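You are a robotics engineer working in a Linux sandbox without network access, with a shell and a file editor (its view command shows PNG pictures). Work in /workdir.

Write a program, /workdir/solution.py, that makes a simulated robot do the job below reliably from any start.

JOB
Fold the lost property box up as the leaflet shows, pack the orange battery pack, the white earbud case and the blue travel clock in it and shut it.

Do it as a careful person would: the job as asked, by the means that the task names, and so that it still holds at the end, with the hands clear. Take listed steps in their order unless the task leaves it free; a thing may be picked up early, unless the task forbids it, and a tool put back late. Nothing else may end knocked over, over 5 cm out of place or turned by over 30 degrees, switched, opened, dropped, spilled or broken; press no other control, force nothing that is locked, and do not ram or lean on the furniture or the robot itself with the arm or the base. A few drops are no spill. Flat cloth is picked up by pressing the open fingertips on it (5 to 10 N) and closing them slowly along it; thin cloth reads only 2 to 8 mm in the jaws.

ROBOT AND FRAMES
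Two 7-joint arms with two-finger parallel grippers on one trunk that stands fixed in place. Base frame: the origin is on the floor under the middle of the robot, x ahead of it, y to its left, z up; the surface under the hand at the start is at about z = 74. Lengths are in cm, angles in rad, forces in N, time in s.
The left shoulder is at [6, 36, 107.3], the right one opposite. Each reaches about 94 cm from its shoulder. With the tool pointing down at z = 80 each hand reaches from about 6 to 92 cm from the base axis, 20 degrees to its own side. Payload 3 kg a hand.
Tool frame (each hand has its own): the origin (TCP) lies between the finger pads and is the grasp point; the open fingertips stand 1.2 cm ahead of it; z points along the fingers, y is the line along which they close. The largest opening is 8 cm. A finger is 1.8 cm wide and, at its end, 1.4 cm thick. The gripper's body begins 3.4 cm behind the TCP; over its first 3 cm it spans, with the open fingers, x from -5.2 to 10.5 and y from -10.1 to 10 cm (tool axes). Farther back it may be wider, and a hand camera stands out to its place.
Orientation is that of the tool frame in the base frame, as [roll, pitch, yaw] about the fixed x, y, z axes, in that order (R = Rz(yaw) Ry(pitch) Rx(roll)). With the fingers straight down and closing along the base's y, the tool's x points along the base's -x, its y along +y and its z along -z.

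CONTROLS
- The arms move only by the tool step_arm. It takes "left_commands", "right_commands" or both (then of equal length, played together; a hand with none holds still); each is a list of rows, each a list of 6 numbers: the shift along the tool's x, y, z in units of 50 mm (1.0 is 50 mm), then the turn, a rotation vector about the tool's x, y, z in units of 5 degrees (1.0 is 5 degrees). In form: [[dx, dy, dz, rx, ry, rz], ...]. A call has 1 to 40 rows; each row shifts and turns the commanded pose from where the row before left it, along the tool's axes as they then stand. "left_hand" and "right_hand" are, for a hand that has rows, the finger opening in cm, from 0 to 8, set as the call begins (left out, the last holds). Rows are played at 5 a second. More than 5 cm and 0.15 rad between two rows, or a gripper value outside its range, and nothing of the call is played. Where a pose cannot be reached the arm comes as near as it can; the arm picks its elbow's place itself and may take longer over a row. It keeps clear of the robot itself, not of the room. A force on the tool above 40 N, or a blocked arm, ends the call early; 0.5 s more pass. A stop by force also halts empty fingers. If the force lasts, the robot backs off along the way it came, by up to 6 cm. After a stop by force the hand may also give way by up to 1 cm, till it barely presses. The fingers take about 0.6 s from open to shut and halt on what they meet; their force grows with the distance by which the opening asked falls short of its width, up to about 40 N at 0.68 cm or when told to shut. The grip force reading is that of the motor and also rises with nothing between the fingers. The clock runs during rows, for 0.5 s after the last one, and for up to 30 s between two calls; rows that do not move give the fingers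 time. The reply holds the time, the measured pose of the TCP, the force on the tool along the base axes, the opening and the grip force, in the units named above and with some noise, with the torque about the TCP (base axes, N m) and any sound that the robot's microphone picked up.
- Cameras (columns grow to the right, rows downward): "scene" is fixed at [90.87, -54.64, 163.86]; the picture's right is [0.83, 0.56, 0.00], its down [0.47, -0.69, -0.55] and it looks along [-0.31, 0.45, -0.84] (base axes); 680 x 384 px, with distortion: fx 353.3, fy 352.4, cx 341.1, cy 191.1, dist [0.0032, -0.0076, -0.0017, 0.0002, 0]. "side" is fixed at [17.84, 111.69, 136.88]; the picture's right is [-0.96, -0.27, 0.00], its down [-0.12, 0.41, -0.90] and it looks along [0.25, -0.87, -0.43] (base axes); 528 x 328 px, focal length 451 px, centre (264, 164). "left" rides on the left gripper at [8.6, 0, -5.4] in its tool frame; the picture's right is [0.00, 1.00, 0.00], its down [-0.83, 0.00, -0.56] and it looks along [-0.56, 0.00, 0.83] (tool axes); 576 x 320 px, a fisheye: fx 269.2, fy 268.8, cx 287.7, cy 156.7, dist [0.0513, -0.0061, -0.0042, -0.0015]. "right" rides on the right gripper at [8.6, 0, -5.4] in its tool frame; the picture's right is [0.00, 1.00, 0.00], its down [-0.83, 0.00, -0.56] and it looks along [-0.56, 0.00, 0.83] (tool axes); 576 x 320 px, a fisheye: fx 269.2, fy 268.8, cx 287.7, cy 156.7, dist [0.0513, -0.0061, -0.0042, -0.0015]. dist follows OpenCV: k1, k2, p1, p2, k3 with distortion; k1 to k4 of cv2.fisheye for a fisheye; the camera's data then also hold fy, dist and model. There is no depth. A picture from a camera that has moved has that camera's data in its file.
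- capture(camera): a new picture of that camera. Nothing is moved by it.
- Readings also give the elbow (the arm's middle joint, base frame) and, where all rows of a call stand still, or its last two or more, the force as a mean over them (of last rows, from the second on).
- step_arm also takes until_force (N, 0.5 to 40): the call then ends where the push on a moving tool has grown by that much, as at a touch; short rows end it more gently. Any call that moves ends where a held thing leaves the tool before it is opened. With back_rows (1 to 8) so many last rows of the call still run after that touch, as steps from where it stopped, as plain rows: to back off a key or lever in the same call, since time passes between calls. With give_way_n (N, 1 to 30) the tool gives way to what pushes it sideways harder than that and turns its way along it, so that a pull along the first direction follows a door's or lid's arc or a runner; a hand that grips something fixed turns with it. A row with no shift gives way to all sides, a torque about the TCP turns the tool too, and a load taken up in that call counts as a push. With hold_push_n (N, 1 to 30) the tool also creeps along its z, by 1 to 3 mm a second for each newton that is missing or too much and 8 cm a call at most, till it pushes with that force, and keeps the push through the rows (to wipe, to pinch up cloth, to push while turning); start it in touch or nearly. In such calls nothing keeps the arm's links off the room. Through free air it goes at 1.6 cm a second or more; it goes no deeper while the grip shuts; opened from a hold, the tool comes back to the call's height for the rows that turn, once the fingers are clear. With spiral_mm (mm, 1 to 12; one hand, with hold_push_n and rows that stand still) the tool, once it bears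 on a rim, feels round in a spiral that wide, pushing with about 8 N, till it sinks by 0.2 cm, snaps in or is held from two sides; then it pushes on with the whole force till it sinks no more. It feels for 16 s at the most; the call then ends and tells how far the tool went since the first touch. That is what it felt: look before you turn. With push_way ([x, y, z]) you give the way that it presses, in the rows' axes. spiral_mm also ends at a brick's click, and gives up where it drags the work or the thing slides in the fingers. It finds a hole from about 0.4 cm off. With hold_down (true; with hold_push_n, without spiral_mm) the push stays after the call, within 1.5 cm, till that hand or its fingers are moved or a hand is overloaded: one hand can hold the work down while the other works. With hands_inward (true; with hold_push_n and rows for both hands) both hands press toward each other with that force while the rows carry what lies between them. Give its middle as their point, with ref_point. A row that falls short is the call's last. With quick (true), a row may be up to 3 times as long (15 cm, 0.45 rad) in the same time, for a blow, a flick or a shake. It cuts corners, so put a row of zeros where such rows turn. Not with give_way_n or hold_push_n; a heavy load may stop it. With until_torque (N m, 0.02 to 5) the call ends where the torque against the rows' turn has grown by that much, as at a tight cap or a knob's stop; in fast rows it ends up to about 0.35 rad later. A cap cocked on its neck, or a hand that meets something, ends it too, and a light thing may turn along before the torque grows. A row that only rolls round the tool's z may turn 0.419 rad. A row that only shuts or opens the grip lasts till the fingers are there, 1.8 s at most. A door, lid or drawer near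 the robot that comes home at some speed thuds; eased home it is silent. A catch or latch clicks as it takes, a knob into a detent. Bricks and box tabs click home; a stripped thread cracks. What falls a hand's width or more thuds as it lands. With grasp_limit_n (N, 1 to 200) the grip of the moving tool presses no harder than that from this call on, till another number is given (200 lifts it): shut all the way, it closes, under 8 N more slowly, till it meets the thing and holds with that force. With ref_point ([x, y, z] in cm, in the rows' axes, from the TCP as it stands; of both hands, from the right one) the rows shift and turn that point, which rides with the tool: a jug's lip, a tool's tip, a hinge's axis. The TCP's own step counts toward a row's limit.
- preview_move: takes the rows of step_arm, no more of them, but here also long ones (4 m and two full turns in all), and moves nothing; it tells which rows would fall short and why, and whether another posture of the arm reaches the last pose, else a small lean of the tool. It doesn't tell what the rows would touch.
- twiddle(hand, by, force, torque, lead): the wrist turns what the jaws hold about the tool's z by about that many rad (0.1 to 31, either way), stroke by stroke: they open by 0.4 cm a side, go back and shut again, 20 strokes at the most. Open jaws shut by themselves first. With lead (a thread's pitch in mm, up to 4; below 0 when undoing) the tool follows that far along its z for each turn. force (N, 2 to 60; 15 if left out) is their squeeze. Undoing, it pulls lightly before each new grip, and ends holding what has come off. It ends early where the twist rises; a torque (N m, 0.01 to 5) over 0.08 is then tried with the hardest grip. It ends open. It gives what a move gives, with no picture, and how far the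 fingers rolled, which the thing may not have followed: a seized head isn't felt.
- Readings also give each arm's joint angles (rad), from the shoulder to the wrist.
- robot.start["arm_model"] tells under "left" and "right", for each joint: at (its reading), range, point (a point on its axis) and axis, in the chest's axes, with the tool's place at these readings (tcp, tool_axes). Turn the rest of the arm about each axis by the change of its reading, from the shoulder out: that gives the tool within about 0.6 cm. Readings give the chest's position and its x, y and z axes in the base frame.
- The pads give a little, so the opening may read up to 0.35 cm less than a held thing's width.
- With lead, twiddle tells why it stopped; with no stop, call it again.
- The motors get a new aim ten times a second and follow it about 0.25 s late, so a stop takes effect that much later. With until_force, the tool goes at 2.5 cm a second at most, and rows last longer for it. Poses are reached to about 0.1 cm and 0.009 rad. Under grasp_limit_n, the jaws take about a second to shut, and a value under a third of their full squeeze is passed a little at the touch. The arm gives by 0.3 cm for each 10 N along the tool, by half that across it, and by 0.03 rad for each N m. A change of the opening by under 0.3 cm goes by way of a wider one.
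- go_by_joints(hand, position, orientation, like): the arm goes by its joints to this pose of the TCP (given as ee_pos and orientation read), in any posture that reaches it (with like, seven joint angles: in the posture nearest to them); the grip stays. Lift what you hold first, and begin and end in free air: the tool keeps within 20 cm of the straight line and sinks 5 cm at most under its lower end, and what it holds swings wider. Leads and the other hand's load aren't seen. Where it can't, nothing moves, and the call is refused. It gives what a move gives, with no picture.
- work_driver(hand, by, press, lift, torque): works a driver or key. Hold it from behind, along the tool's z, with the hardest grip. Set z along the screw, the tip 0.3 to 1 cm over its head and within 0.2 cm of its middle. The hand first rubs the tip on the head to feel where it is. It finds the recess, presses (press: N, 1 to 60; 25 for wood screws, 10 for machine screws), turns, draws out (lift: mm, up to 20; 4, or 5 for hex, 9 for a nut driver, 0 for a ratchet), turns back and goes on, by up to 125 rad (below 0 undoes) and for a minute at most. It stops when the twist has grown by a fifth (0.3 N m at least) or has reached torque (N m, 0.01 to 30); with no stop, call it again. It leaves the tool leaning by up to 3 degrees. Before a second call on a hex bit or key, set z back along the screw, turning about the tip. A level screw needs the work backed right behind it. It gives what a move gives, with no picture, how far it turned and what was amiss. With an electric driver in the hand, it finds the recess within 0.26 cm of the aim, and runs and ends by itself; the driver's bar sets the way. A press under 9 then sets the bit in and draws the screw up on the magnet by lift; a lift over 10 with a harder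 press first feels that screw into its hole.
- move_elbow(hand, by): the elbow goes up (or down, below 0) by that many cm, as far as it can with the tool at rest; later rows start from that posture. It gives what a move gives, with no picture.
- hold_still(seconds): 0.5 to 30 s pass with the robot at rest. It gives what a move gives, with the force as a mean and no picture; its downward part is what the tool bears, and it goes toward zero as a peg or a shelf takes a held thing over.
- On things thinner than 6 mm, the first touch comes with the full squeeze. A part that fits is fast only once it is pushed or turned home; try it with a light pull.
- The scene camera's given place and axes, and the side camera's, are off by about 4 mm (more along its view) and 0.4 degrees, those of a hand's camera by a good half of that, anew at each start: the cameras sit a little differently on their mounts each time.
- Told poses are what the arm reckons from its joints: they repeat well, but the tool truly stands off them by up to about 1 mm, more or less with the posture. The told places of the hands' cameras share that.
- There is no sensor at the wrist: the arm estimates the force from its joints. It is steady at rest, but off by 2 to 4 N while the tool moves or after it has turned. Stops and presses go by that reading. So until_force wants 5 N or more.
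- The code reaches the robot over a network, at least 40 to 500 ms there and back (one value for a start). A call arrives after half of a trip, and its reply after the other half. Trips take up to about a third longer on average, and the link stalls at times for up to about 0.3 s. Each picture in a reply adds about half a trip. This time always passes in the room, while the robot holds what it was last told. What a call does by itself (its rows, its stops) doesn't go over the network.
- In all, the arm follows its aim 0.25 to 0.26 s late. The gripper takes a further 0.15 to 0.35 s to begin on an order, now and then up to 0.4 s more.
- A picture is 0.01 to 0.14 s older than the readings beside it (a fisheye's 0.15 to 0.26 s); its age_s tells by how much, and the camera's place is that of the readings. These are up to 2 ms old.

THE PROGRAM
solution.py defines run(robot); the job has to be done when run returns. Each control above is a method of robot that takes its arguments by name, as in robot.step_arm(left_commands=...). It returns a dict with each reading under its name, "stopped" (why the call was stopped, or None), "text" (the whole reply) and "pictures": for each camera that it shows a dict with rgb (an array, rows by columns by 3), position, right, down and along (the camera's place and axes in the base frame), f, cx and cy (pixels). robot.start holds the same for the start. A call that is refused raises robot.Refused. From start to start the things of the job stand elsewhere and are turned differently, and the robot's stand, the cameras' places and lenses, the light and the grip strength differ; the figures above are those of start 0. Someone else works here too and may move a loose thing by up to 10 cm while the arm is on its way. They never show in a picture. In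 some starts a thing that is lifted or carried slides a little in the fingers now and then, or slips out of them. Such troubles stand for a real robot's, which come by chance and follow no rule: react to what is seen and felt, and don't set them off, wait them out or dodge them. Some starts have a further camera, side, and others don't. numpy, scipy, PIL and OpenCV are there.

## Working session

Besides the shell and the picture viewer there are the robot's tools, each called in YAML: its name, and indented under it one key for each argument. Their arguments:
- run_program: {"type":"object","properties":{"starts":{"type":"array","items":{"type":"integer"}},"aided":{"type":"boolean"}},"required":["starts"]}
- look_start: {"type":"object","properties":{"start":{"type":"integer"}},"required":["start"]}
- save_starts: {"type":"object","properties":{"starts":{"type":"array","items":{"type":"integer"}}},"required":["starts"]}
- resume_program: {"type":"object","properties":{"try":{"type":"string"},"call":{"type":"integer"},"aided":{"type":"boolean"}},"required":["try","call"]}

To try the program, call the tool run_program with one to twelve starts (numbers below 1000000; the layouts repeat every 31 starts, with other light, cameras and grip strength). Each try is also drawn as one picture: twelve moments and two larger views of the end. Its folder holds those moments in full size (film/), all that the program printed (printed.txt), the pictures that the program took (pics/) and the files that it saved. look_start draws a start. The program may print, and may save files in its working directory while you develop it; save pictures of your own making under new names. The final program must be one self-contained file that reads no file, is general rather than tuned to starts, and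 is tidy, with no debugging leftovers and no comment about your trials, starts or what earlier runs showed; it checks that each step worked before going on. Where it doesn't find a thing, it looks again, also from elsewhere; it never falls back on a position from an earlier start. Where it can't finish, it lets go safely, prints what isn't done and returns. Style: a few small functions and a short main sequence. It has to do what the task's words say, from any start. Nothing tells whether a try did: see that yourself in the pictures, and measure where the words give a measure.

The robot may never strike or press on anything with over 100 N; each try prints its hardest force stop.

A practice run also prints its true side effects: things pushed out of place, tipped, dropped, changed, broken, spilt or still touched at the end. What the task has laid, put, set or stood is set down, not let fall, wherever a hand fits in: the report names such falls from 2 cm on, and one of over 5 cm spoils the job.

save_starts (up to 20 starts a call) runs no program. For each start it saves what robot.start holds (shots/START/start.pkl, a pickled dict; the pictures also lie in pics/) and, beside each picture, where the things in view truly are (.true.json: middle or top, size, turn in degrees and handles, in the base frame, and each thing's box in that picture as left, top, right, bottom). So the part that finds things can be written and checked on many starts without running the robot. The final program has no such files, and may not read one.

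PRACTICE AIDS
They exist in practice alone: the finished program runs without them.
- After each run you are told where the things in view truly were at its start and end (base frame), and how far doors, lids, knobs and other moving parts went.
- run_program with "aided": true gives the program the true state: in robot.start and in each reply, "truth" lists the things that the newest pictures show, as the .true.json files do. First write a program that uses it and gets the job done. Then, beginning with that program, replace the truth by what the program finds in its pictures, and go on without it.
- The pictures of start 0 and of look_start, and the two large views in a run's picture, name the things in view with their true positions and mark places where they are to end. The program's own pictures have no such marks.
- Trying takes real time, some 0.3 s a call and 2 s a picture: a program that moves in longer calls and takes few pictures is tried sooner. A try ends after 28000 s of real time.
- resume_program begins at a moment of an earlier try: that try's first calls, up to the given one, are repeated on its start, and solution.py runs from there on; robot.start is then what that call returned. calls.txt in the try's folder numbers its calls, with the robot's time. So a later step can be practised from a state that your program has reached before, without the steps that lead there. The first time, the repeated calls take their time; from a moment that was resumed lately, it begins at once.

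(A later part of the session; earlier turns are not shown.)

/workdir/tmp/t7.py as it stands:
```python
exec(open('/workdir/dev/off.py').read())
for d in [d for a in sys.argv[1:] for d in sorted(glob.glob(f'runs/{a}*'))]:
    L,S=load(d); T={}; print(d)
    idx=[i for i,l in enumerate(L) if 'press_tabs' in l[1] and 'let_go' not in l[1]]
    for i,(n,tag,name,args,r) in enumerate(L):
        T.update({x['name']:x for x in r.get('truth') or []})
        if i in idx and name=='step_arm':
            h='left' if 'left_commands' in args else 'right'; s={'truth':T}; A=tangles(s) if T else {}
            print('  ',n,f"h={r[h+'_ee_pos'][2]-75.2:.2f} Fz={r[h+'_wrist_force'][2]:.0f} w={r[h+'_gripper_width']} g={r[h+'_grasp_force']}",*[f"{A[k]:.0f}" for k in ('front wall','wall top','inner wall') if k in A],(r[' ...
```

run_program:
  starts: [64,67,68,69,70,71]
  aided: true

```text
start 64: the program ran to its end; ended at 1072 s after 513 calls; force stops 0; side effects: lost bank on the floor; lost buds on the floor; lost clock on the floor; picture: runs/041_start64/film.png
truly, at the start (base frame, cm): lost property box middle [64.1, 16.0, 74.1], turned 162.0 degrees; orange battery pack middle [56.6, -33.9, 75.0], turned -115.0 degrees; lost property box inside top [64.1, 15.9, 74.2], turned 162.0 degrees; white earbud case middle [85.7, -32.0, 75.1], turned -90.0 degrees; blue travel clock middle [69.1, 43.4, 74.9], turned 88.0 degrees; lost property box lid flap middle [54.4, -14.6, 74.1], turned to 0.0 degrees (shut 90.0, open 0.0); lost property box right side middle [52.5, 19.7, 74.1], turned to 0.0 degrees (shut 90.0, open 0.0); lost property box right front ear middle [55.9, 30.3, 74.1], turned to -0.0 degrees (shut 90.0, open 0.0); lost property box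 right back ear middle [49.2, 9.2, 74.1], turned to 0.0 degrees (shut 90.0, open 0.0); lost property box lid middle [57.5, -4.8, 74.1], turned to 0.0 degrees (shut 90.0, open 0.0); lost property box left lid wing middle [68.2, -8.5, 74.1], turned to 0.0 degrees (shut 90.0, open 0.0); lost property box front wall middle [67.4, 26.5, 74.1], turned to -0.0 degrees (shut 90.0, open 0.0); lost property box wall top middle [68.3, 29.3, 74.1], turned to -0.0 degrees (shut 90.0, open 0.0); lost property box right lid wing middle [46.6, -1.7, 74.1], turned to 0.0 degrees (shut 90.0, open 0.0); lost property box inner wall middle [69.1, 31.9, 74.1], turned to -0.0 degrees (shut 90.0, open 0.0); lost property box back wall middle [60.8, 5.4, 74.1], turned to -0.0 degrees (shut 90.0, open 0.0)
truly, at the end (base frame, cm): lost property box middle [30.0, 23.0, 6.5], turned -102.0 degrees; orange battery pack middle [14.5, 19.0, 1.0], turned 91.0 degrees; lost property box inside top [29.8, 23.0, 6.4], turned -102.0 degrees; white earbud case middle [31.5, 25.2, 1.1], turned 179.0 degrees; blue travel clock middle [37.2, 14.1, 0.9], turned 36.0 degrees; box leaflet middle [92.6, 15.7, 87.3], turned -93.0 degrees
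truly, parts that move: lost property box lid flap turns from 90 (shut) to 0 (open) degrees: 0 at the start, 0 to 119.7 on the way, 49.3 at the end; lost property box right side turns from 90 (shut) to 0 (open) degrees: 0 at the start, 0 to 152.6 on the way, 89.8 at the end; lost property box right front ear turns from 90 (shut) to 0 (open) degrees: -0 at the start, -35.5 to 140.2 on the way, 89.6 at the end; lost property box right back ear turns from 90 (shut) to 0 (open) degrees: 0 at the start, -39 to 157.3 on the way, 91.1 at the end; lost property box lid turns from 90 (shut) to 0 (open) degrees: 0 at the start, -54.1 to 36.7 on the way, -33.1 at the end; lost property box left lid wing turns from 90 (shut) to 0 (open) degrees: 0 at the start, -0.1 to 160.6 on the way, 94.2 at the end; lost property box front wall turns from 90 (shut) to 0 (open) degrees: -0 at the start, -1.1 to 90.7 on the way, 89.5 at the end; lost property box wall top turns from 90 (shut) to 0 (open) degrees: -0 at the start, -0 to 99.3 on the way, 86.7 at the end
close the lid: the right hand fell short by 1.2 cm
close the lid: the right hand fell short by 1.1 cm
  !![491] shut/look: heard: thud, thud, thud
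Stopped: the box is not to be seen. Not done: shutting the lid.

start 67: the program ran to its end; ended at 1098 s after 517 calls; force stops 0; side effects: none; picture: runs/041_start67/film.png
truly, at the start (base frame, cm): lost property box middle [59.8, 7.4, 74.1], turned -165.0 degrees; orange battery pack middle [62.5, -32.7, 75.0], turned -149.0 degrees; lost property box inside top [59.8, 7.3, 74.2], turned -165.0 degrees; white earbud case middle [53.3, -27.5, 75.1], turned -90.0 degrees; blue travel clock middle [70.3, 37.9, 74.9], turned 2.0 degrees; lost property box lid flap middle [68.2, -23.5, 74.1], turned to 0.0 degrees (shut 90.0, open 0.0); lost property box right lid wing middle [54.7, -16.9, 74.1], turned to 0.0 degrees (shut 90.0, open 0.0); lost property box lid middle [65.5, -13.6, 74.1], turned to 0.0 degrees (shut 90.0, open 0.0); lost property box inner wall middle [55.4, 23.5, 74.1], turned to -0.0 degrees (shut 90.0, open 0.0); lost property box wall top middle [56.1, 20.8, 74.1], turned to -0.0 degrees (shut 90.0, open 0.0); lost property box front wall middle [56.8, 18.1, 74.1], turned to -0.0 degrees (shut 90.0, open 0.0); lost property box left front ear middle [68.6, 21.4, 74.1], turned to -0.0 degrees (shut 90.0, open 0.0); lost property box right back ear middle [50.9, -6.4, 74.1], turned to 0.0 degrees (shut 90.0, open 0.0); lost property box left lid wing middle [76.5, -11.0, 74.1], turned to 0.0 degrees (shut 90.0, open 0.0); lost property box right front ear middle [45.1, 15.0, 74.1], turned to -0.0 degrees (shut 90.0, open 0.0); lost property box back wall middle [62.7, -3.3, 74.1], turned to -0.0 degrees (shut 90.0, open 0.0)
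truly, at the end (base frame, cm): lost property box middle [59.1, 17.0, 74.1], turned -179.0 degrees; orange battery pack middle [59.4, 13.0, 75.2], turned -179.0 degrees; lost property box inside top [59.1, 16.8, 74.2], turned -179.0 degrees; white earbud case middle [63.3, 18.9, 75.3], turned 1.0 degrees; blue travel clock middle [55.3, 18.8, 75.1], turned 3.0 degrees; lost property box wall top middle [58.9, 25.2, 79.4], turned to 74.6 degrees (shut 90.0, open 0.0); lost property box back wall middle [59.2, 8.4, 76.7], turned to 87.8 degrees (shut 90.0, open 0.0); lost property box lid flap middle [58.9, 24.6, 77.1], turned to 87.7 degrees (shut 90.0, open 0.0); lost property box front wall middle [58.9, 25.4, 76.7], turned to 89.6 degrees (shut 90.0, open 0.0); lost property box inner wall middle [58.9, 24.9, 76.9], turned to 104.4 degrees (shut 90.0, open 0.0); lost property box left front ear middle [65.6, 25.3, 76.7], turned to 89.6 degrees (shut 90.0, open 0.0); lost property box left back ear middle [66.1, 8.9, 76.7], turned to 90.3 degrees (shut 90.0, open 0.0); lost property box right back ear middle [52.4, 8.7, 76.7], turned to 90.7 degrees (shut 90.0, open 0.0); lost property box right front ear middle [52.2, 25.1, 76.7], turned to 89.6 degrees (shut 90.0, open 0.0); lost property box lid middle [59.1, 16.4, 79.3], turned to 92.2 degrees (shut 90.0, open 0.0); lost property box left lid wing middle [68.4, 17.0, 77.2], turned to 88.0 degrees (shut 90.0, open 0.0)
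truly, parts that move: lost property box lid flap turns from 90 (shut) to 0 (open) degrees: 0 at the start, -0.7 to 120.1 on the way, 87.7 at the end; lost property box right lid wing turns from 90 (shut) to 0 (open) degrees: 0 at the start, 0 to 157.3 on the way, 92 at the end; lost property box lid turns from 90 (shut) to 0 (open) degrees: 0 at the start, -0.5 to 92.2 on the way, 92.2 at the end; lost property box inner wall turns from 90 (shut) to 0 (open) degrees: -0 at the start, -0 to 127.3 on the way, 104.4 at the end; lost property box wall top turns from 90 (shut) to 0 (open) degrees: -0 at the start, -0 to 88.5 on the way, 74.6 at the end; lost property box front wall turns from 90 (shut) to 0 (open) degrees: -0 at the start, -0 to 90.5 on the way, 89.6 at the end; lost property box left front ear turns from 90 (shut) to 0 (open) degrees: -0 at the start, -43.3 to 144.4 on the way, 89.6 at the end; lost property box right back ear turns from 90 (shut) to 0 (open) degrees: 0 at the start, -41.1 to 159.2 on the way, 90.7 at the end
pack the blue travel clock: the blue travel clock is not gripped where it was seen
The box is folded, packed and shut.

start 68: the program ran to its end; ended at 1078 s after 480 calls; force stops 0; side effects: none; picture: runs/041_start68/film.png
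truly, at the start (base frame, cm): lost property box middle [65.6, -2.9, 74.1], turned 178.0 degrees; orange battery pack middle [66.9, -49.6, 75.0], turned -17.0 degrees; lost property box inside top [65.6, -3.1, 74.2], turned 178.0 degrees; white earbud case middle [71.8, -37.5, 75.3], turned 125.0 degrees; blue travel clock middle [62.4, 25.5, 74.9], turned -118.0 degrees; lost property box right front ear middle [53.9, 8.7, 74.1], turned to -0.0 degrees (shut 90.0, open 0.0); lost property box wall top middle [66.1, 11.0, 74.1], turned to -0.0 degrees (shut 90.0, open 0.0); lost property box front wall middle [66.0, 8.1, 74.1], turned to -0.0 degrees (shut 90.0, open 0.0); lost property box inner wall middle [66.3, 13.8, 74.1], turned to -0.0 degrees (shut 90.0, open 0.0); lost property box right side middle [53.4, -2.4, 74.1], turned to -0.0 degrees (shut 90.0, open 0.0); lost property box lid flap middle [64.3, -35.0, 74.1], turned to -0.0 degrees (shut 90.0, open 0.0); lost property box right lid wing middle [53.4, -24.6, 74.1], turned to 0.0 degrees (shut 90.0, open 0.0); lost property box lid middle [64.7, -24.7, 74.1], turned to 0.0 degrees (shut 90.0, open 0.0); lost property box left front ear middle [78.2, 7.7, 74.1], turned to -0.0 degrees (shut 90.0, open 0.0); lost property box right back ear middle [53.0, -13.4, 74.1], turned to 0.0 degrees (shut 90.0, open 0.0); lost property box left side middle [77.8, -3.4, 74.1], turned to 0.0 degrees (shut 90.0, open 0.0)
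truly, at the end (base frame, cm): lost property box middle [59.4, 16.6, 74.1], turned -178.0 degrees; orange battery pack middle [59.6, 12.4, 75.2], turned 3.0 degrees; lost property box inside top [59.4, 16.5, 74.2], turned -178.0 degrees; white earbud case middle [63.5, 18.2, 75.3], turned -177.0 degrees; blue travel clock middle [55.3, 17.9, 75.1], turned -88.0 degrees; lost property box wall top middle [59.1, 24.8, 79.3], turned to 86.8 degrees (shut 90.0, open 0.0); lost property box back wall middle [59.7, 8.0, 76.7], turned to 87.7 degrees (shut 90.0, open 0.0); lost property box front wall middle [59.1, 25.1, 76.7], turned to 89.5 degrees (shut 90.0, open 0.0); lost property box lid flap middle [59.1, 24.2, 77.0], turned to 87.2 degrees (shut 90.0, open 0.0); lost property box inner wall middle [59.1, 24.5, 76.8], turned to 92.4 degrees (shut 90.0, open 0.0); lost property box left front ear middle [65.8, 25.0, 76.7], turned to 89.6 degrees (shut 90.0, open 0.0); lost property box left back ear middle [66.5, 8.6, 76.7], turned to 89.5 degrees (shut 90.0, open 0.0); lost property box right back ear middle [52.8, 8.1, 76.7], turned to 89.5 degrees (shut 90.0, open 0.0); lost property box right front ear middle [52.4, 24.6, 76.7], turned to 89.6 degrees (shut 90.0, open 0.0); lost property box lid middle [59.4, 16.0, 79.2], turned to 92.6 degrees (shut 90.0, open 0.0); lost property box left lid wing middle [68.7, 16.7, 77.2], turned to 88.1 degrees (shut 90.0, open 0.0)
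truly, parts that move: lost property box right front ear turns from 90 (shut) to 0 (open) degrees: -0 at the start, -35.9 to 140.6 on the way, 89.6 at the end; lost property box wall top turns from 90 (shut) to 0 (open) degrees: -0 at the start, -0 to 99.6 on the way, 86.8 at the end; lost property box front wall turns from 90 (shut) to 0 (open) degrees: -0 at the start, -0.8 to 90.6 on the way, 89.5 at the end; lost property box inner wall turns from 90 (shut) to 0 (open) degrees: -0 at the start, -0 to 101.4 on the way, 92.4 at the end; lost property box right side turns from 90 (shut) to 0 (open) degrees: -0 at the start, -0 to 152.8 on the way, 89.3 at the end; lost property box lid flap turns from 90 (shut) to 0 (open) degrees: -0 at the start, -0.5 to 119.4 on the way, 87.2 at the end; lost property box right lid wing turns from 90 (shut) to 0 (open) degrees: 0 at the start, 0 to 158.2 on the way, 92.6 at the end; lost property box lid turns from 90 (shut) to 0 (open) degrees: 0 at the start, -1.1 to 92.6 on the way, 92.6 at the end
The box is folded, packed and shut.

start 69: the program ran to its end; ended at 1140 s after 495 calls; force stops 1, the hardest at 40 N; side effects: none; picture: runs/041_start69/film.png
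truly, at the start (base frame, cm): lost property box middle [69.7, 15.1, 74.1], turned -173.0 degrees; orange battery pack middle [76.6, -26.3, 75.0], turned -4.0 degrees; lost property box inside top [69.7, 15.0, 74.2], turned -173.0 degrees; white earbud case middle [73.4, -38.3, 75.1], turned -81.0 degrees; blue travel clock middle [63.2, 42.3, 74.9], turned -10.0 degrees; lost property box right front ear middle [56.2, 24.7, 74.1], turned to -0.0 degrees (shut 90.0, open 0.0); lost property box inner wall middle [67.6, 31.7, 74.1], turned to -0.0 degrees (shut 90.0, open 0.0); lost property box wall top middle [68.0, 28.9, 74.1], turned to -0.0 degrees (shut 90.0, open 0.0); lost property box front wall middle [68.3, 26.1, 74.1], turned to -0.0 degrees (shut 90.0, open 0.0); lost property box right lid wing middle [61.1, -8.2, 74.1], turned to 0.0 degrees (shut 90.0, open 0.0); lost property box right side middle [57.5, 13.6, 74.1], turned to 0.0 degrees (shut 90.0, open 0.0); lost property box lid flap middle [73.5, -16.7, 74.1], turned to 0.0 degrees (shut 90.0, open 0.0); lost property box lid middle [72.3, -6.5, 74.1], turned to 0.0 degrees (shut 90.0, open 0.0); lost property box right back ear middle [58.9, 2.7, 74.1], turned to 0.0 degrees (shut 90.0, open 0.0); lost property box left front ear middle [80.4, 27.6, 74.1], turned to -0.0 degrees (shut 90.0, open 0.0); lost property box left side middle [81.8, 16.6, 74.1], turned to 0.0 degrees (shut 90.0, open 0.0)
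truly, at the end (base frame, cm): lost property box middle [59.1, 16.8, 74.1], turned -179.0 degrees; orange battery pack middle [59.2, 12.9, 75.2], turned 1.0 degrees; lost property box inside top [59.1, 16.7, 74.2], turned -179.0 degrees; white earbud case middle [63.2, 18.7, 75.3], turned 1.0 degrees; blue travel clock middle [55.1, 18.5, 75.1], turned 1.0 degrees; lost property box wall top middle [58.9, 25.0, 79.3], turned to 85.5 degrees (shut 90.0, open 0.0); lost property box back wall middle [59.3, 8.2, 76.7], turned to 87.7 degrees (shut 90.0, open 0.0); lost property box front wall middle [58.8, 25.3, 76.7], turned to 89.5 degrees (shut 90.0, open 0.0); lost property box lid flap middle [58.9, 24.4, 77.0], turned to 87.2 degrees (shut 90.0, open 0.0); lost property box inner wall middle [58.9, 24.8, 76.8], turned to 93.7 degrees (shut 90.0, open 0.0); lost property box left front ear middle [65.5, 25.2, 76.7], turned to 89.6 degrees (shut 90.0, open 0.0); lost property box left back ear middle [66.1, 8.7, 76.7], turned to 89.5 degrees (shut 90.0, open 0.0); lost property box right front ear middle [52.2, 24.9, 76.7], turned to 89.6 degrees (shut 90.0, open 0.0); lost property box right back ear middle [52.4, 8.4, 76.7], turned to 89.5 degrees (shut 90.0, open 0.0); lost property box lid middle [59.1, 16.2, 79.2], turned to 92.6 degrees (shut 90.0, open 0.0); lost property box left lid wing middle [68.4, 16.8, 77.2], turned to 88.5 degrees (shut 90.0, open 0.0)
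truly, parts that move: lost property box right front ear turns from 90 (shut) to 0 (open) degrees: -0 at the start, -28.2 to 141.3 on the way, 89.6 at the end; lost property box inner wall turns from 90 (shut) to 0 (open) degrees: -0 at the start, -0 to 105.7 on the way, 93.7 at the end; lost property box wall top turns from 90 (shut) to 0 (open) degrees: -0 at the start, -0 to 99.4 on the way, 85.5 at the end; lost property box front wall turns from 90 (shut) to 0 (open) degrees: -0 at the start, -0 to 90.6 on the way, 89.5 at the end; lost property box right lid wing turns from 90 (shut) to 0 (open) degrees: 0 at the start, 0 to 157.9 on the way, 92.3 at the end; lost property box right side turns from 90 (shut) to 0 (open) degrees: 0 at the start, 0 to 151 on the way, 89.8 at the end; lost property box lid flap turns from 90 (shut) to 0 (open) degrees: 0 at the start, -1.6 to 119.9 on the way, 87.2 at the end; lost property box lid turns from 90 (shut) to 0 (open) degrees: 0 at the start, -0.8 to 92.6 on the way, 92.6 at the end
moving the orange battery pack aside: the orange battery pack is not gripped where it was seen
  !![58] bring_blank/drag: stopped in row 33 (left hand): the force on the tool passed its limit at 40 N (the readings are from after the stop); the commanded pose is now the me
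slide the blank to the edge: stopped in row 33 (left hand): the force on the tool passed its limit at 40 N (the readings are from after the stop); the commanded pose is now the measured one
The box is folded, packed and shut.

start 70: the program ran to its end; ended at 1251 s after 498 calls; force stops 0; side effects: none; picture: runs/041_start70/film.png
truly, at the start (base frame, cm): lost property box middle [63.1, 13.8, 74.1], turned -173.0 degrees; orange battery pack middle [56.1, -20.5, 75.1], turned -177.0 degrees; lost property box inside top [63.1, 13.7, 74.2], turned -173.0 degrees; white earbud case middle [57.6, -32.7, 75.1], turned 160.0 degrees; blue travel clock middle [73.4, 40.7, 74.9], turned 104.0 degrees; lost property box right lid wing middle [54.7, -9.6, 74.1], turned to 0.0 degrees (shut 90.0, open 0.0); lost property box wall top middle [61.3, 27.6, 74.1], turned to -0.0 degrees (shut 90.0, open 0.0); lost property box front wall middle [61.7, 24.8, 74.1], turned to -0.0 degrees (shut 90.0, open 0.0); lost property box lid flap middle [67.2, -18.0, 74.1], turned to -0.0 degrees (shut 90.0, open 0.0); lost property box inner wall middle [60.9, 30.4, 74.1], turned to -0.0 degrees (shut 90.0, open 0.0); lost property box right front ear middle [49.6, 23.3, 74.1], turned to 0.0 degrees (shut 90.0, open 0.0); lost property box lid middle [65.9, -7.8, 74.1], turned to -0.0 degrees (shut 90.0, open 0.0); lost property box left front ear middle [73.7, 26.4, 74.1], turned to -0.0 degrees (shut 90.0, open 0.0); lost property box right side middle [51.0, 12.2, 74.1], turned to 0.0 degrees (shut 90.0, open 0.0); lost property box right back ear middle [52.4, 1.3, 74.1], turned to 0.0 degrees (shut 90.0, open 0.0); lost property box left side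 middle [75.2, 15.4, 74.1], turned to -0.0 degrees (shut 90.0, open 0.0)
truly, at the end (base frame, cm): lost property box middle [53.9, 16.9, 74.1], turned -179.0 degrees; orange battery pack middle [54.0, 12.6, 75.2], turned -179.0 degrees; lost property box inside top [53.9, 16.8, 74.2], turned -179.0 degrees; white earbud case middle [58.2, 18.5, 75.3], turned -179.0 degrees; blue travel clock middle [49.8, 18.4, 75.1], turned 91.0 degrees; lost property box wall top middle [53.8, 25.2, 79.3], turned to 86.9 degrees (shut 90.0, open 0.0); lost property box front wall middle [53.8, 25.4, 76.7], turned to 89.5 degrees (shut 90.0, open 0.0); lost property box back wall middle [54.1, 8.4, 76.7], turned to 87.8 degrees (shut 90.0, open 0.0); lost property box inner wall middle [53.8, 24.9, 76.8], turned to 92.3 degrees (shut 90.0, open 0.0); lost property box lid flap middle [53.8, 24.6, 76.8], turned to 86.5 degrees (shut 90.0, open 0.0); lost property box left front ear middle [60.5, 25.3, 76.7], turned to 89.6 degrees (shut 90.0, open 0.0); lost property box left back ear middle [60.9, 8.8, 76.7], turned to 89.5 degrees (shut 90.0, open 0.0); lost property box right front ear middle [47.1, 25.1, 76.7], turned to 89.6 degrees (shut 90.0, open 0.0); lost property box right back ear middle [47.2, 8.6, 76.7], turned to 89.6 degrees (shut 90.0, open 0.0); lost property box lid middle [53.9, 16.4, 79.1], turned to 93.4 degrees (shut 90.0, open 0.0); lost property box left lid wing middle [63.2, 16.9, 77.1], turned to 88.7 degrees (shut 90.0, open 0.0)
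truly, parts that move: lost property box right lid wing turns from 90 (shut) to 0 (open) degrees: 0 at the start, 0 to 158.9 on the way, 93.4 at the end; lost property box wall top turns from 90 (shut) to 0 (open) degrees: -0 at the start, -0 to 99.3 on the way, 86.9 at the end; lost property box front wall turns from 90 (shut) to 0 (open) degrees: -0 at the start, -0 to 90.6 on the way, 89.5 at the end; lost property box lid flap turns from 90 (shut) to 0 (open) degrees: -0 at the start, -0 to 120.9 on the way, 86.5 at the end; lost property box inner wall turns from 90 (shut) to 0 (open) degrees: -0 at the start, -0 to 103.8 on the way, 92.3 at the end; lost property box right front ear turns from 90 (shut) to 0 (open) degrees: 0 at the start, -38.3 to 141.6 on the way, 89.6 at the end; lost property box lid turns from 90 (shut) to 0 (open) degrees: -0 at the start, -2.2 to 93.4 on the way, 93.4 at the end; lost property box left front ear turns from 90 (shut) to 0 (open) degrees: -0 at the start, -55.1 to 140.8 on the way, 89.6 at the end
The box is folded, packed and shut.

start 71: the program ran to its end; ended at 1075 s after 514 calls; force stops 0; side effects: none; picture: runs/041_start71/film.png
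truly, at the start (base frame, cm): lost property box middle [69.0, 12.4, 74.1], turned 169.0 degrees; orange battery pack middle [62.8, -29.1, 75.0], turned -27.0 degrees; lost property box inside top [69.0, 12.3, 74.2], turned 169.0 degrees; white earbud case middle [75.9, -31.5, 75.1], turned 41.0 degrees; blue travel clock middle [57.3, 37.8, 74.9], turned 130.0 degrees; lost property box right front ear middle [59.1, 25.6, 74.1], turned to -0.0 degrees (shut 90.0, open 0.0); lost property box right side middle [57.0, 14.6, 74.1], turned to 0.0 degrees (shut 90.0, open 0.0); lost property box front wall middle [71.1, 23.3, 74.1], turned to -0.0 degrees (shut 90.0, open 0.0); lost property box wall top middle [71.6, 26.0, 74.1], turned to -0.0 degrees (shut 90.0, open 0.0); lost property box inner wall middle [72.1, 28.8, 74.1], turned to -0.0 degrees (shut 90.0, open 0.0); lost property box lid flap middle [63.2, -19.2, 74.1], turned to 0.0 degrees (shut 90.0, open 0.0); lost property box right back ear middle [55.1, 3.8, 74.1], turned to 0.0 degrees (shut 90.0, open 0.0); lost property box lid middle [65.1, -9.0, 74.1], turned to 0.0 degrees (shut 90.0, open 0.0); lost property box right lid wing middle [53.9, -7.3, 74.1], turned to 0.0 degrees (shut 90.0, open 0.0); lost property box back wall middle [67.0, 1.5, 74.1], turned to -0.0 degrees (shut 90.0, open 0.0); lost property box left lid wing middle [76.1, -11.5, 74.1], turned to 0.0 degrees (shut 90.0, open 0.0)
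truly, at the end (base frame, cm): lost property box middle [58.6, 16.9, 74.1], turned -179.0 degrees; orange battery pack middle [58.7, 12.7, 75.2], turned 1.0 degrees; lost property box inside top [58.6, 16.8, 74.2], turned -179.0 degrees; white earbud case middle [62.9, 18.6, 75.3], turned -2.0 degrees; blue travel clock middle [54.6, 18.3, 75.1], turned 91.0 degrees; lost property box wall top middle [58.5, 25.2, 79.3], turned to 86.4 degrees (shut 90.0, open 0.0); lost property box front wall middle [58.5, 25.4, 76.7], turned to 89.5 degrees (shut 90.0, open 0.0); lost property box lid flap middle [58.5, 24.5, 77.0], turned to 87.3 degrees (shut 90.0, open 0.0); lost property box back wall middle [58.8, 8.3, 76.7], turned to 87.7 degrees (shut 90.0, open 0.0); lost property box inner wall middle [58.5, 24.9, 76.8], turned to 92.8 degrees (shut 90.0, open 0.0); lost property box left front ear middle [65.2, 25.2, 76.7], turned to 89.6 degrees (shut 90.0, open 0.0); lost property box left back ear middle [65.6, 8.8, 76.7], turned to 89.5 degrees (shut 90.0, open 0.0); lost property box right front ear middle [51.8, 25.0, 76.7], turned to 89.6 degrees (shut 90.0, open 0.0); lost property box right back ear middle [51.9, 8.6, 76.7], turned to 89.5 degrees (shut 90.0, open 0.0); lost property box lid middle [58.6, 16.3, 79.2], turned to 92.6 degrees (shut 90.0, open 0.0); lost property box left lid wing middle [68.0, 16.8, 77.2], turned to 88.1 degrees (shut 90.0, open 0.0)
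truly, parts that move: lost property box right front ear turns from 90 (shut) to 0 (open) degrees: -0 at the start, -49.1 to 140.2 on the way, 89.6 at the end; lost property box right side turns from 90 (shut) to 0 (open) degrees: 0 at the start, 0 to 155.8 on the way, 90.1 at the end; lost property box front wall turns from 90 (shut) to 0 (open) degrees: -0 at the start, -0 to 90.6 on the way, 89.5 at the end; lost property box wall top turns from 90 (shut) to 0 (open) degrees: -0 at the start, -0 to 102.4 on the way, 86.4 at the end; lost property box inner wall turns from 90 (shut) to 0 (open) degrees: -0 at the start, -0 to 106.1 on the way, 92.8 at the end; lost property box lid flap turns from 90 (shut) to 0 (open) degrees: 0 at the start, 0 to 119.6 on the way, 87.3 at the end; lost property box right back ear turns from 90 (shut) to 0 (open) degrees: 0 at the start, -52.3 to 159.5 on the way, 89.5 at the end; lost property box lid turns from 90 (shut) to 0 (open) degrees: 0 at the start, -0.4 to 92.6 on the way, 92.6 at the end
moving the orange battery pack aside: stopped in row 12 (right hand): the held thing left the tool; the commanded pose is now the measured one
pack the blue travel clock: the blue travel clock is not gripped where it was seen
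The box is folded, packed and shut.
```

```bash
cd /workdir; sed -n '/fold_front/,$p' runs/041_start64/detail.txt | cut -c1-170; python3 dev/lg.py 041_start64 436 492 | cut -c1-170
```

```text
  !![216] fold_front/act/press_tabs_home: heard: click, click
[226] fold_front box=[55.9 -2.2],86 err=[-0.01  0.04],-0.0 FW=90 WT=88 IW=92 NS=90 NBE=87 NFE=90 FS=90 FFE=90
[239] fold_back/raise_wall/to_lid_place/slide_box box=[55.2 18. ],90 err=[ 0.03 -0.09],0.6
[259] fold_back box=[55.3 18. ],91 err=[-0.03 -0.07],-0.3 BW=30
    back wall: 29 (30) lid: 1 (-1)
    back wall: 29 (30) lid: 1 (-1)
[278] fold_back box=[55.4 17.9],91 err=[-0.08 -0.01],0.2 flap=69
    flap: 68 (69)
[297] fold_wings/fold box=[55.5 17.7],91 err=[-0.03 -0.02],0.4 BW=3 FW=8
[314] fold_wings box=[55.7 17.7],91 err=[-0.05 -0.05],-0.2 BW=0 FW=94
    far wing: 94 (94)
[331] fold_wings box=[55.5 17.6],91 err=[-0.02 -0.11],0.7 NW=93 FW=85
    near wing: 91 (93)
[344] pack/slide_box box=[56.4  2. ],90 err=[ 0.01 -0.06],0.8
   white packed: seen False true False [ 28.81 -34.35   1.1 ]
[349] white at [ 86.05 -31.8 ],90 err=[0.35 0.2 ],0
[364] pack box=[56.5  2. ],90 err=[-0.06 -0.08],0.9
   white packed: seen True true True [4.28 1.42 1.3 ]
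   blue  packed: seen False true False [13.29 41.29  0.9 ]
[369] blue  at [69.15 43.3 ],90 err=[ 0.05 -0.1 ],2
[385] pack box=[56.5  2. ],90 err=[-0.05 -0.06],0.8
   blue  packed: seen True true True [-4.03  1.52  1.1 ]
   orang packed: seen False true False [  8.08 -45.16   1.  ]
[390] orang at [ 65.14 -43.06],180 err=[-0.06  0.04],-1
[405] pack box=[56.5  2. ],90 err=[-0.06 -0.07],0.8
   orang packed: seen True true True [ 0.1  -4.33  1.2 ]
   white packed: seen True true True [4.28 1.41 1.3 ]
   blue  packed: seen True true True [-4.02  1.52  1.1 ]
   orang packed: seen True true True [ 0.1  -4.33  1.2 ]
[418] shut/close/slide_box box=[59.3 17. ],90 err=[-0.07 -0.01],0.7
close the lid: the right hand fell short by 1.2 cm
[441] shut box=[58.4 16.9],91 err=[ 0.02 -0.03],0.1 BW=36 lid=14
    back wall: 41 (36) lid: 9 (14)
    back wall: 41 (36) lid: 9 (14)
[454] shut/close/slide_box box=[59.4 17. ],90 err=[-0.12 -0.05],0.8 NBE=92
close the lid: the right hand fell short by 1.1 cm
[477] shut box=[58.7 17. ],91 err=[ 0.03 -0.02],0.5 BW=39 FW=81
    back wall: 34 (39) lid: 46 (16)
    back wall: 34 (39) lid: 46 (16)
  !![491] shut/look: heard: thud, thud, thud
Stopped: the box is not to be seen. Not done: shutting the lid.
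436 look l[ 1.48 17.06 22.41] F[ 0 -1 -4] w=7.88 r[  1.39 -16.97  22.42] F[ 0 -1  0] w=7.98 FW=90 WT=86 IW=93 BW=38 lid=15 flap=70 NS=90 NW=93 NBE=89 NFE=90 FS=91 FW=83 F
437 look l[ 1.47 17.09 22.41] F[ 1 -1 -4] w=7.88 r[  1.43 -16.96  22.41] F[-1  0 -1] w=7.98 BW=36 B=[58.4 16.9],91 
439 look l[ 1.47 17.09 22.41] F[ 1 -1 -4] w=7.88 r[  1.43 -16.96  22.41] F[-1  0 -1] w=7.98  
441 untwist l[ 1.5  17.11 22.42] F[ 0 -1 -4] w=7.88 r[  1.43 -16.96  22.4 ] F[ 0 -2 -2] w=7.98  
442 aside r[-11.23 -60.8   24.09] F[-1  0 -1] w=7.98 NBE=92 B=[58.4 16.9],91 
443 pinch l[-0.02  8.06  8.95] F[ 0 -1 -2] w=3.98  
444 pinch l[0.05 8.16 3.07] F[ 0 -1 -2] w=3.98  
445 pinch l[-0.05  8.15  3.08] F[ 1 -1 -1] w=0.65  
446 carry_box l[-0.1   8.21  3.06] F[ 0  0 -2] w=0.65  
447 let_go l[-0.11  8.22  3.05] F[ 0  0 -2] w=4.06  
448 let_go l[-0.13  8.27 10.84] F[ 1 -2 -4] w=4.06  
449 look l[-0.14  8.26 13.79] F[ 0 -1 -3] w=4.06 r[-11.15 -61.06  24.09] F[ 0 -1 -1] w=7.98  
450 look l[ 0.42 11.99 22.42] F[ 2 -1 -4] w=8.01 r[  0.47 -21.9   22.39] F[ 1 -1  0] w=7.98  
451 look l[ 0.42 11.99 22.41] F[ 3 -1 -4] w=8.01 r[  0.48 -21.91  22.41] F[ 0 -2  0] w=7.98  
453 look l[ 0.43 11.99 22.41] F[ 3 -1 -4] w=8.01 r[  0.48 -21.91  22.4 ] F[ 0 -2  0] w=7.98  
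455 aside r[-11.23 -61.05  24.09] F[0 0 0] w=7.98  
456 lift_lid l[ -2.89 -17.49  26.2 ] F[ 2  1 -2] w=8.01  
457 lift_lid l[ -2.88 -22.26  17.24] F[ 2 -1 -2] w=8.01  
458 lift_lid l[ -2.76 -22.17  17.24] F[ 2 -1 -2] w=0.18 flap=68 B=[59.3 16.9],90 
459 lift_lid l[ -2.93 -12.2   21.52] F[ 1  0 -5] w=0.18 BW=60 lid=21 B=[59.1 16.8],91 
460 lift_lid r[  2.08 -13.69  14.38] F[-2  1  0] w=0.0  
461 lift_lid l[ -2.94 -12.22  21.53] F[ 1  0 -4] w=2.96  
462 lift_lid l[-2.8  -6.15 25.27] F[ 0 -2 -3] w=2.96  
463 swing_lid l[0.22 9.6  3.84] F[ 0 -5 -4] w=6.97  
464 swing_lid r[ 2.07 -1.53 14.65] F[ -6 -15  17] w=0.0 lid=37 B=[59.5 17.5],92 
465 back_off r[ 2.72 -1.67 14.56] F[  1 -11  16] w=2.39 FW=81 FFE=91 B=[59.1 17.6],92 
466 back_off r[ 2.69 -3.51 17.61] F[-1  0  0] w=2.5 lid=28 FFE=90 B=[58.7 17.1],91 
467 back_off r[ 2.68 -3.5  17.6 ] F[-1  0  1] w=2.5  
468 back_off l[0.6  9.41 3.82] F[ 0 -5 -6] w=7.88  
469 back_off l[ 0.65 11.9   8.13] F[ 1 -7 -5] w=7.88 BW=88 B=[58.7 17. ],91 
470 back_off l[ 0.61 11.87 13.96] F[ 0 -3 -4] w=7.88  
471 look l[ 0.62 11.87 13.95] F[ 0 -3 -4] w=7.88 r[ 2.66 -3.41 17.61] F[-2  0  1] w=2.5  
472 look l[ 1.28 16.91 22.42] F[-1 -1 -3] w=7.88 r[  1.09 -17.07  22.43] F[ 1 -1  1] w=7.98 BW=55 lid=21 flap=76 B=[58.7 17. ],91 
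473 look l[ 1.27 16.9  22.42] F[-1  0 -3] w=7.88 r[  1.1  -17.08  22.43] F[ 0 -1  0] w=7.98  
475 look l[ 1.27 16.9  22.42] F[-1 -1 -3] w=7.88 r[  1.1  -17.07  22.43] F[ 0 -1  0] w=7.98  
477 untwist l[ 1.28 16.89 22.42] F[-1  1 -3] w=7.88 r[  1.11 -17.08  22.39] F[0 0 0] w=7.98 BW=39 lid=16 flap=70 B=[58.7 17. ],91 
478 close r[  3.51 -18.5   12.91] F[ 1  5 -1] w=0.16 BW=-30 lid=-38 flap=67 NW=81 NBE=88 FS=90 FW=92 FBE=91 B=[42.5  4.1],-179 
479 swing_lid l[-22.04 -16.24   3.76] F[ 5  0 -6] w=6.97  
480 swing_lid r[  1.11 -17.91  13.83] F[3 4 0] w=0.16 lid=-33 flap=62 NW=92 B=[42.8 17.3],-179 
481 swing_lid l[-14.7  -15.51   3.72] F[ 6  1 -6] w=6.97 NW=94 B=[43.  17.4],-179 
482 tuck_flap l[-16.15 -14.25   9.52] F[ 6 -3 -4] w=0.0  
483 tuck_flap r[ -0.75 -17.63   9.75] F[1 4 0] w=0.16 BW=-23 lid=-47 flap=60 B=[43.  18.6],-180 
484 tuck_flap l[ -5.28 -14.25   7.88] F[ 2  0 -3] w=0.0 NW=145 B=[42.9 18.6],-180 
485 tuck_flap l[ -6.13 -15.23   6.52] F[ 6 -1 -3] w=0.0 r[ -1.38 -18.54   7.83] F[0 1 2] w=0.16 lid=-51 flap=67 NW=137 B=[42.1 18. ],-178 
486 tuck_flap l[-18.14 -15.36  12.44] F[ 6  0 -4] w=0.0 NW=94 B=[42.2 18. ],-178 
487 tuck_flap r[ -1.34 -18.85   6.96] F[0 2 0] w=0.16 lid=-54 flap=70 B=[41.8 18.1],-178 
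488 ease_up r[ -1.32 -17.32   9.41] F[1 4 0] w=0.16 BW=-20 lid=-51 flap=59 B=[43.2 18.2],-178 
489 ease_up r[ -1.77 -17.21  10.87] F[ 1  6 -1] w=0.18 lid=-45 flap=54 B=[43.2 18.4],-180 
490 look l[-18.2  -13.6   14.07] F[ 4  1 -3] w=0.0 r[ -1.73 -17.24  14.08] F[0 4 1] w=0.16 BW=-24 lid=-33 flap=49 B=[43.3 18.4],-180 
491 look l[ 16.78 -25.96  22.45] F[ 1 -1 -3] w=8.01 r[-16.25 -34.    22.43] F[0 0 1] w=7.96 NW=92 NBE=91 FW=94 FBE=88 B=[30. 23.],168 
492 look l[ 16.79 -25.95  22.44] F[ 1 -1 -3] w=8.01 r[-16.24 -34.    22.45] F[0 0 1] w=7.96  
```

View /workdir/runs/041_start64/film.png

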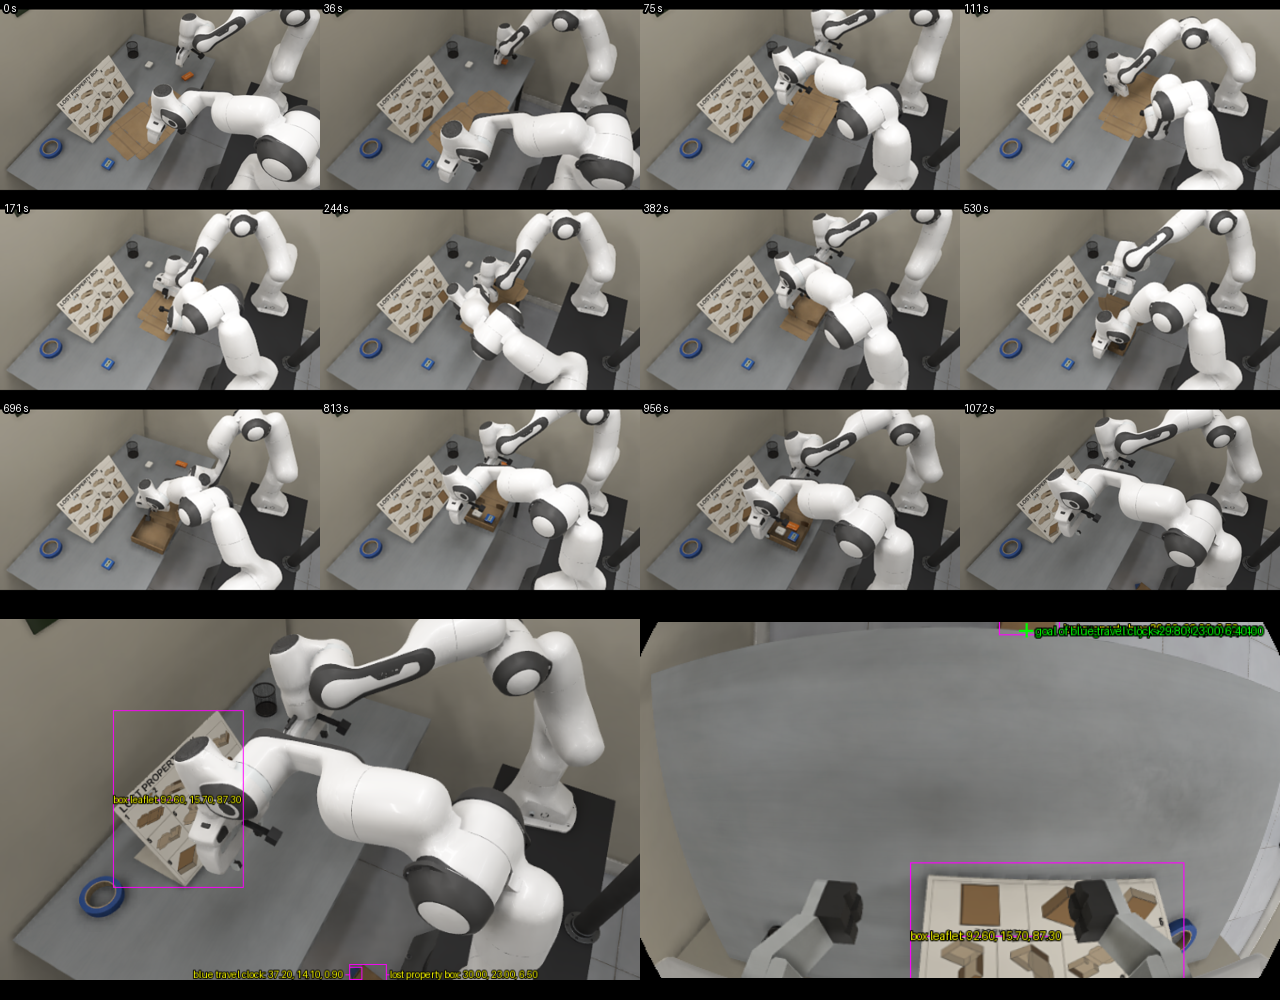

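```bash
cd /workdir && grep -h "fold_wings box\|fold_front box" runs/041*/detail.txt | cut -c1-140; python3 tmp/t7.py 041; n=$(grep -n "press_tabs" runs/041_start67/detail.txt | head -1 | sed 's/.*\[\([0-9]*\)\].*/\1/'); python3 dev/lg.py 041_start67 $((n-26)) $((n+2)) | cut -c1-150
```

```text
[226] fold_front box=[55.9 -2.2],86 err=[-0.01  0.04],-0.0 FW=90 WT=88 IW=92 NS=90 NBE=87 NFE=90 FS=90 FFE=90
[314] fold_wings box=[55.7 17.7],91 err=[-0.05 -0.05],-0.2 BW=0 FW=94
[331] fold_wings box=[55.5 17.6],91 err=[-0.02 -0.11],0.7 NW=93 FW=85
[264] fold_front box=[56.3 -3.1],88 err=[0.14 0.07],0.1 FW=90 WT=87 IW=92 NS=89 NFE=90 FS=90 FFE=90
[353] fold_wings box=[55.2 17.9],90 err=[0.13 0.04],0.5 FW=94
[370] fold_wings box=[54.9 17.7],92 err=[0.17 0.07],-0.2 NW=92 FW=84
[250] fold_front box=[55.6 -3. ],86 err=[0.06 0.04],-0.4 FW=90 WT=89 IW=90 NS=90 NBE=89 NFE=90 FS=90 FFE=90
[339] fold_wings box=[55.2 17.9],90 err=[0.05 0.05],-0.5 FW=94
[356] fold_wings box=[55.1 17.8],90 err=[0.05 0.09],0.2 NW=93 FW=87
[266] fold_front box=[55.2 -3. ],88 err=[-0.07  0.06],0.0 FW=90 WT=88 IW=91 NS=90 NFE=90 FS=90 FFE=90
[354] fold_wings box=[55.5 17.7],89 err=[-0.11  0.14],0.5 FW=95
[372] fold_wings box=[55.4 17.6],90 err=[-0.13  0.14],0.2 NW=93 FW=88
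[266] fold_front box=[50.1 -2.2],87 err=[-0.06 -0.03],-0.1 FW=90 WT=89 IW=90 NS=89 NFE=90 FS=90 FFE=90
[356] fold_wings box=[50.2 22. ],89 err=[-0.1  -0.04],0.4 BW=0 FW=96
[374] fold_wings box=[50.  21.9],90 err=[-0.03 -0.02],0.2 NW=94 FW=89
[259] fold_front box=[55.  -2.8],87 err=[-0.07 -0.07],-0.1 FW=90 WT=88 IW=92 NS=90 NFE=90 FS=90 FFE=90
[348] fold_wings box=[54.9 17.9],89 err=[ 0.02 -0.06],0.2 FW=94
[366] fold_wings box=[54.8 17.8],90 err=[ 0.01 -0.01],-0.3 NW=93 FW=86
runs/041_start64
   215 h=1.89 Fz=0 w=0.62 g=17.5 90 76 104 
   216 h=1.53 Fz=22 w=0.65 g=17.4 90 88 92 
   217 h=1.53 Fz=-0 w=0.65 g=17.6 90 88 92 
runs/041_start67
   243 h=1.91 Fz=1 w=0.59 g=4.4 90 54 125 
   244 h=1.00 Fz=12 w=0.63 g=5.0 90 55 124 
   246 h=1.00 Fz=2 w=0.63 g=5.4 90 56 124 
   247 h=1.00 Fz=1 w=0.59 g=34.3 90 56 124 
   248 h=1.00 Fz=2 w=0.63 g=4.4 90 56 124 
   249 h=0.93 Fz=16 w=0.63 g=4.9 90 62 118 
   251 h=0.79 Fz=3 w=0.66 g=5.8 90 86 94 
   252 h=0.79 Fz=3 w=0.59 g=34.5 90 86 94 
   253 h=0.80 Fz=4 w=0.66 g=5.0 90 86 94 
   254 h=0.76 Fz=18 w=0.66 g=4.3 90 88 92 
   255 h=0.77 Fz=5 w=0.66 g=4.7 90 88 92 
runs/041_start68
   240 h=1.93 Fz=1 w=0.64 g=5.1 90 79 101 
   241 h=0.80 Fz=7 w=0.64 g=5.6 90 89 92 
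   242 h=0.78 Fz=3 w=0.64 g=5.0 90 89 92 
runs/041_start69
   254 h=1.86 Fz=0 w=0.65 g=14.0 90 75 105 
   255 h=1.20 Fz=18 w=0.65 g=13.5 90 89 92 
   256 h=1.19 Fz=1 w=0.65 g=13.6 90 89 92 
runs/041_start70
   255 h=1.87 Fz=-1 w=0.65 g=6.1 90 77 104 
   256 h=0.85 Fz=9 w=0.65 g=5.5 90 89 92 
   257 h=0.85 Fz=3 w=0.65 g=5.7 90 89 92 
runs/041_start71
   248 h=1.99 Fz=3 w=0.62 g=15.2 90 75 105 
   249 h=1.17 Fz=21 w=0.62 g=15.7 90 88 92 
   250 h=1.16 Fz=5 w=0.62 g=15.9 90 88 92 
228 roll_inner_wal l[-0.63  6.48  5.26] F[0 0 2] w=5.63 FW=90 WT=32 IW=45 BW=-0 lid=0 flap=0 NS=82 NW=0 NBE=92 NFE=93 FS=90 FW=1 FBE=91 FFE=90 B=[56. 
229 roll_inner_wal l[-0.82  6.23  4.51] F[0 2 2] w=5.63 WT=34 IW=60 B=[56.1 -3.1],89 
230 roll_inner_wal l[-0.9   6.51  3.64] F[0 1 2] w=5.04 FW=89 WT=31 IW=80 NS=84 NFE=90 B=[56.1 -3.1],88 
231 roll_inner_wal l[-0.88  6.63  3.02] F[0 1 2] w=4.55 WT=30 IW=93 B=[56.1 -3.1],88 
232 roll_inner_wal l[-0.9   6.85  2.4 ] F[ 1 -1  2] w=3.99 IW=105 NS=85 B=[56.1 -3. ],88 
233 roll_inner_wal l[-0.87  7.14  2.02] F[ 0 -1  4] w=3.39 WT=31 IW=111 B=[56.1 -3. ],88 
234 roll_inner_wal l[-0.91  7.44  1.86] F[ 1 -1  0] w=2.59 WT=34 IW=119 NS=87 B=[56.1 -2.9],88 
235 roll_inner_wal l[-1.04  7.68  1.95] F[0 0 0] w=1.78 FW=90 WT=37 IW=124 B=[56.2 -2.9],87 stopped in row 4 (left hand): the held t
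236 roll_inner_wal l[-0.94  7.65  1.95] F[ 1 -1  0] w=1.78  
237 roll_inner_wal l[-0.94  8.03  1.87] F[ 1 -1  0] w=1.15 WT=44 IW=127 NS=88 B=[56.1 -2.8],88 stopped in row 4 (left hand): the held t
238 roll_inner_wal l[-0.95  8.02  1.84] F[ 0 -1  0] w=1.15  
239 roll_inner_wal l[-1.02  8.25  1.89] F[-1  3  0] w=0.59 WT=53 B=[56.2 -3. ],88 
240 let_go r[ 9.6  -5.51  3.29] F[3 1 0] w=3.95 IW=126 B=[56.2 -3.1],88 
241 let_go r[ 9.58 -5.53 10.84] F[1 1 1] w=3.95  
242 aside r[ -6.8  -41.23  23.99] F[1 0 0] w=3.95  
243 press_tabs_hom l[-0.97  8.24  1.91] F[1 0 1] w=0.59 WT=54 B=[56.2 -3. ],88 
244 press_tabs_hom l[-0.92  8.26  1.  ] F[-2  2 12] w=0.63 WT=55 IW=124 B=[56.2 -3.1],88 
245 press_tabs_hom l[-1.01  8.25  0.99] F[-2  1 11] w=0.63 r[ -6.91 -41.12  23.99] F[1 1 0] w=3.95  
246 press_tabs_hom l[-0.99  8.23  1.  ] F[-1  1  2] w=0.63  
247 press_tabs_hom l[-0.98  8.28  1.  ] F[-1  0  1] w=0.59  
248 press_tabs_hom l[-0.97  8.28  1.  ] F[-1  1  2] w=0.63  
249 press_tabs_hom l[-0.97  8.27  0.93] F[-1  2 16] w=0.63 WT=62 IW=118 B=[56.3 -3.1],88 
250 press_tabs_hom l[-0.93  8.3   0.79] F[ 0  3 13] w=0.66 r[ -6.91 -41.11  24.  ] F[0 0 0] w=3.95 WT=86 IW=94 NS=89 B=[56.3 -3.1],88 
251 press_tabs_hom l[-0.97  8.3   0.79] F[-1  0  3] w=0.66  
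252 press_tabs_hom l[-0.96  8.3   0.79] F[-1  0  3] w=0.59  
253 press_tabs_hom l[-0.95  8.29  0.8 ] F[-1  0  4] w=0.66  
254 press_tabs_hom l[-0.94  8.29  0.76] F[-1  2 18] w=0.66 WT=88 IW=92 B=[56.3 -3.1],88 
255 press_tabs_hom l[-0.95  8.28  0.77] F[1 1 5] w=0.66  
256 let_go l[-0.98  8.3   0.8 ] F[0 1 0] w=3.04 WT=87 B=[56.3 -3.1],88 
```

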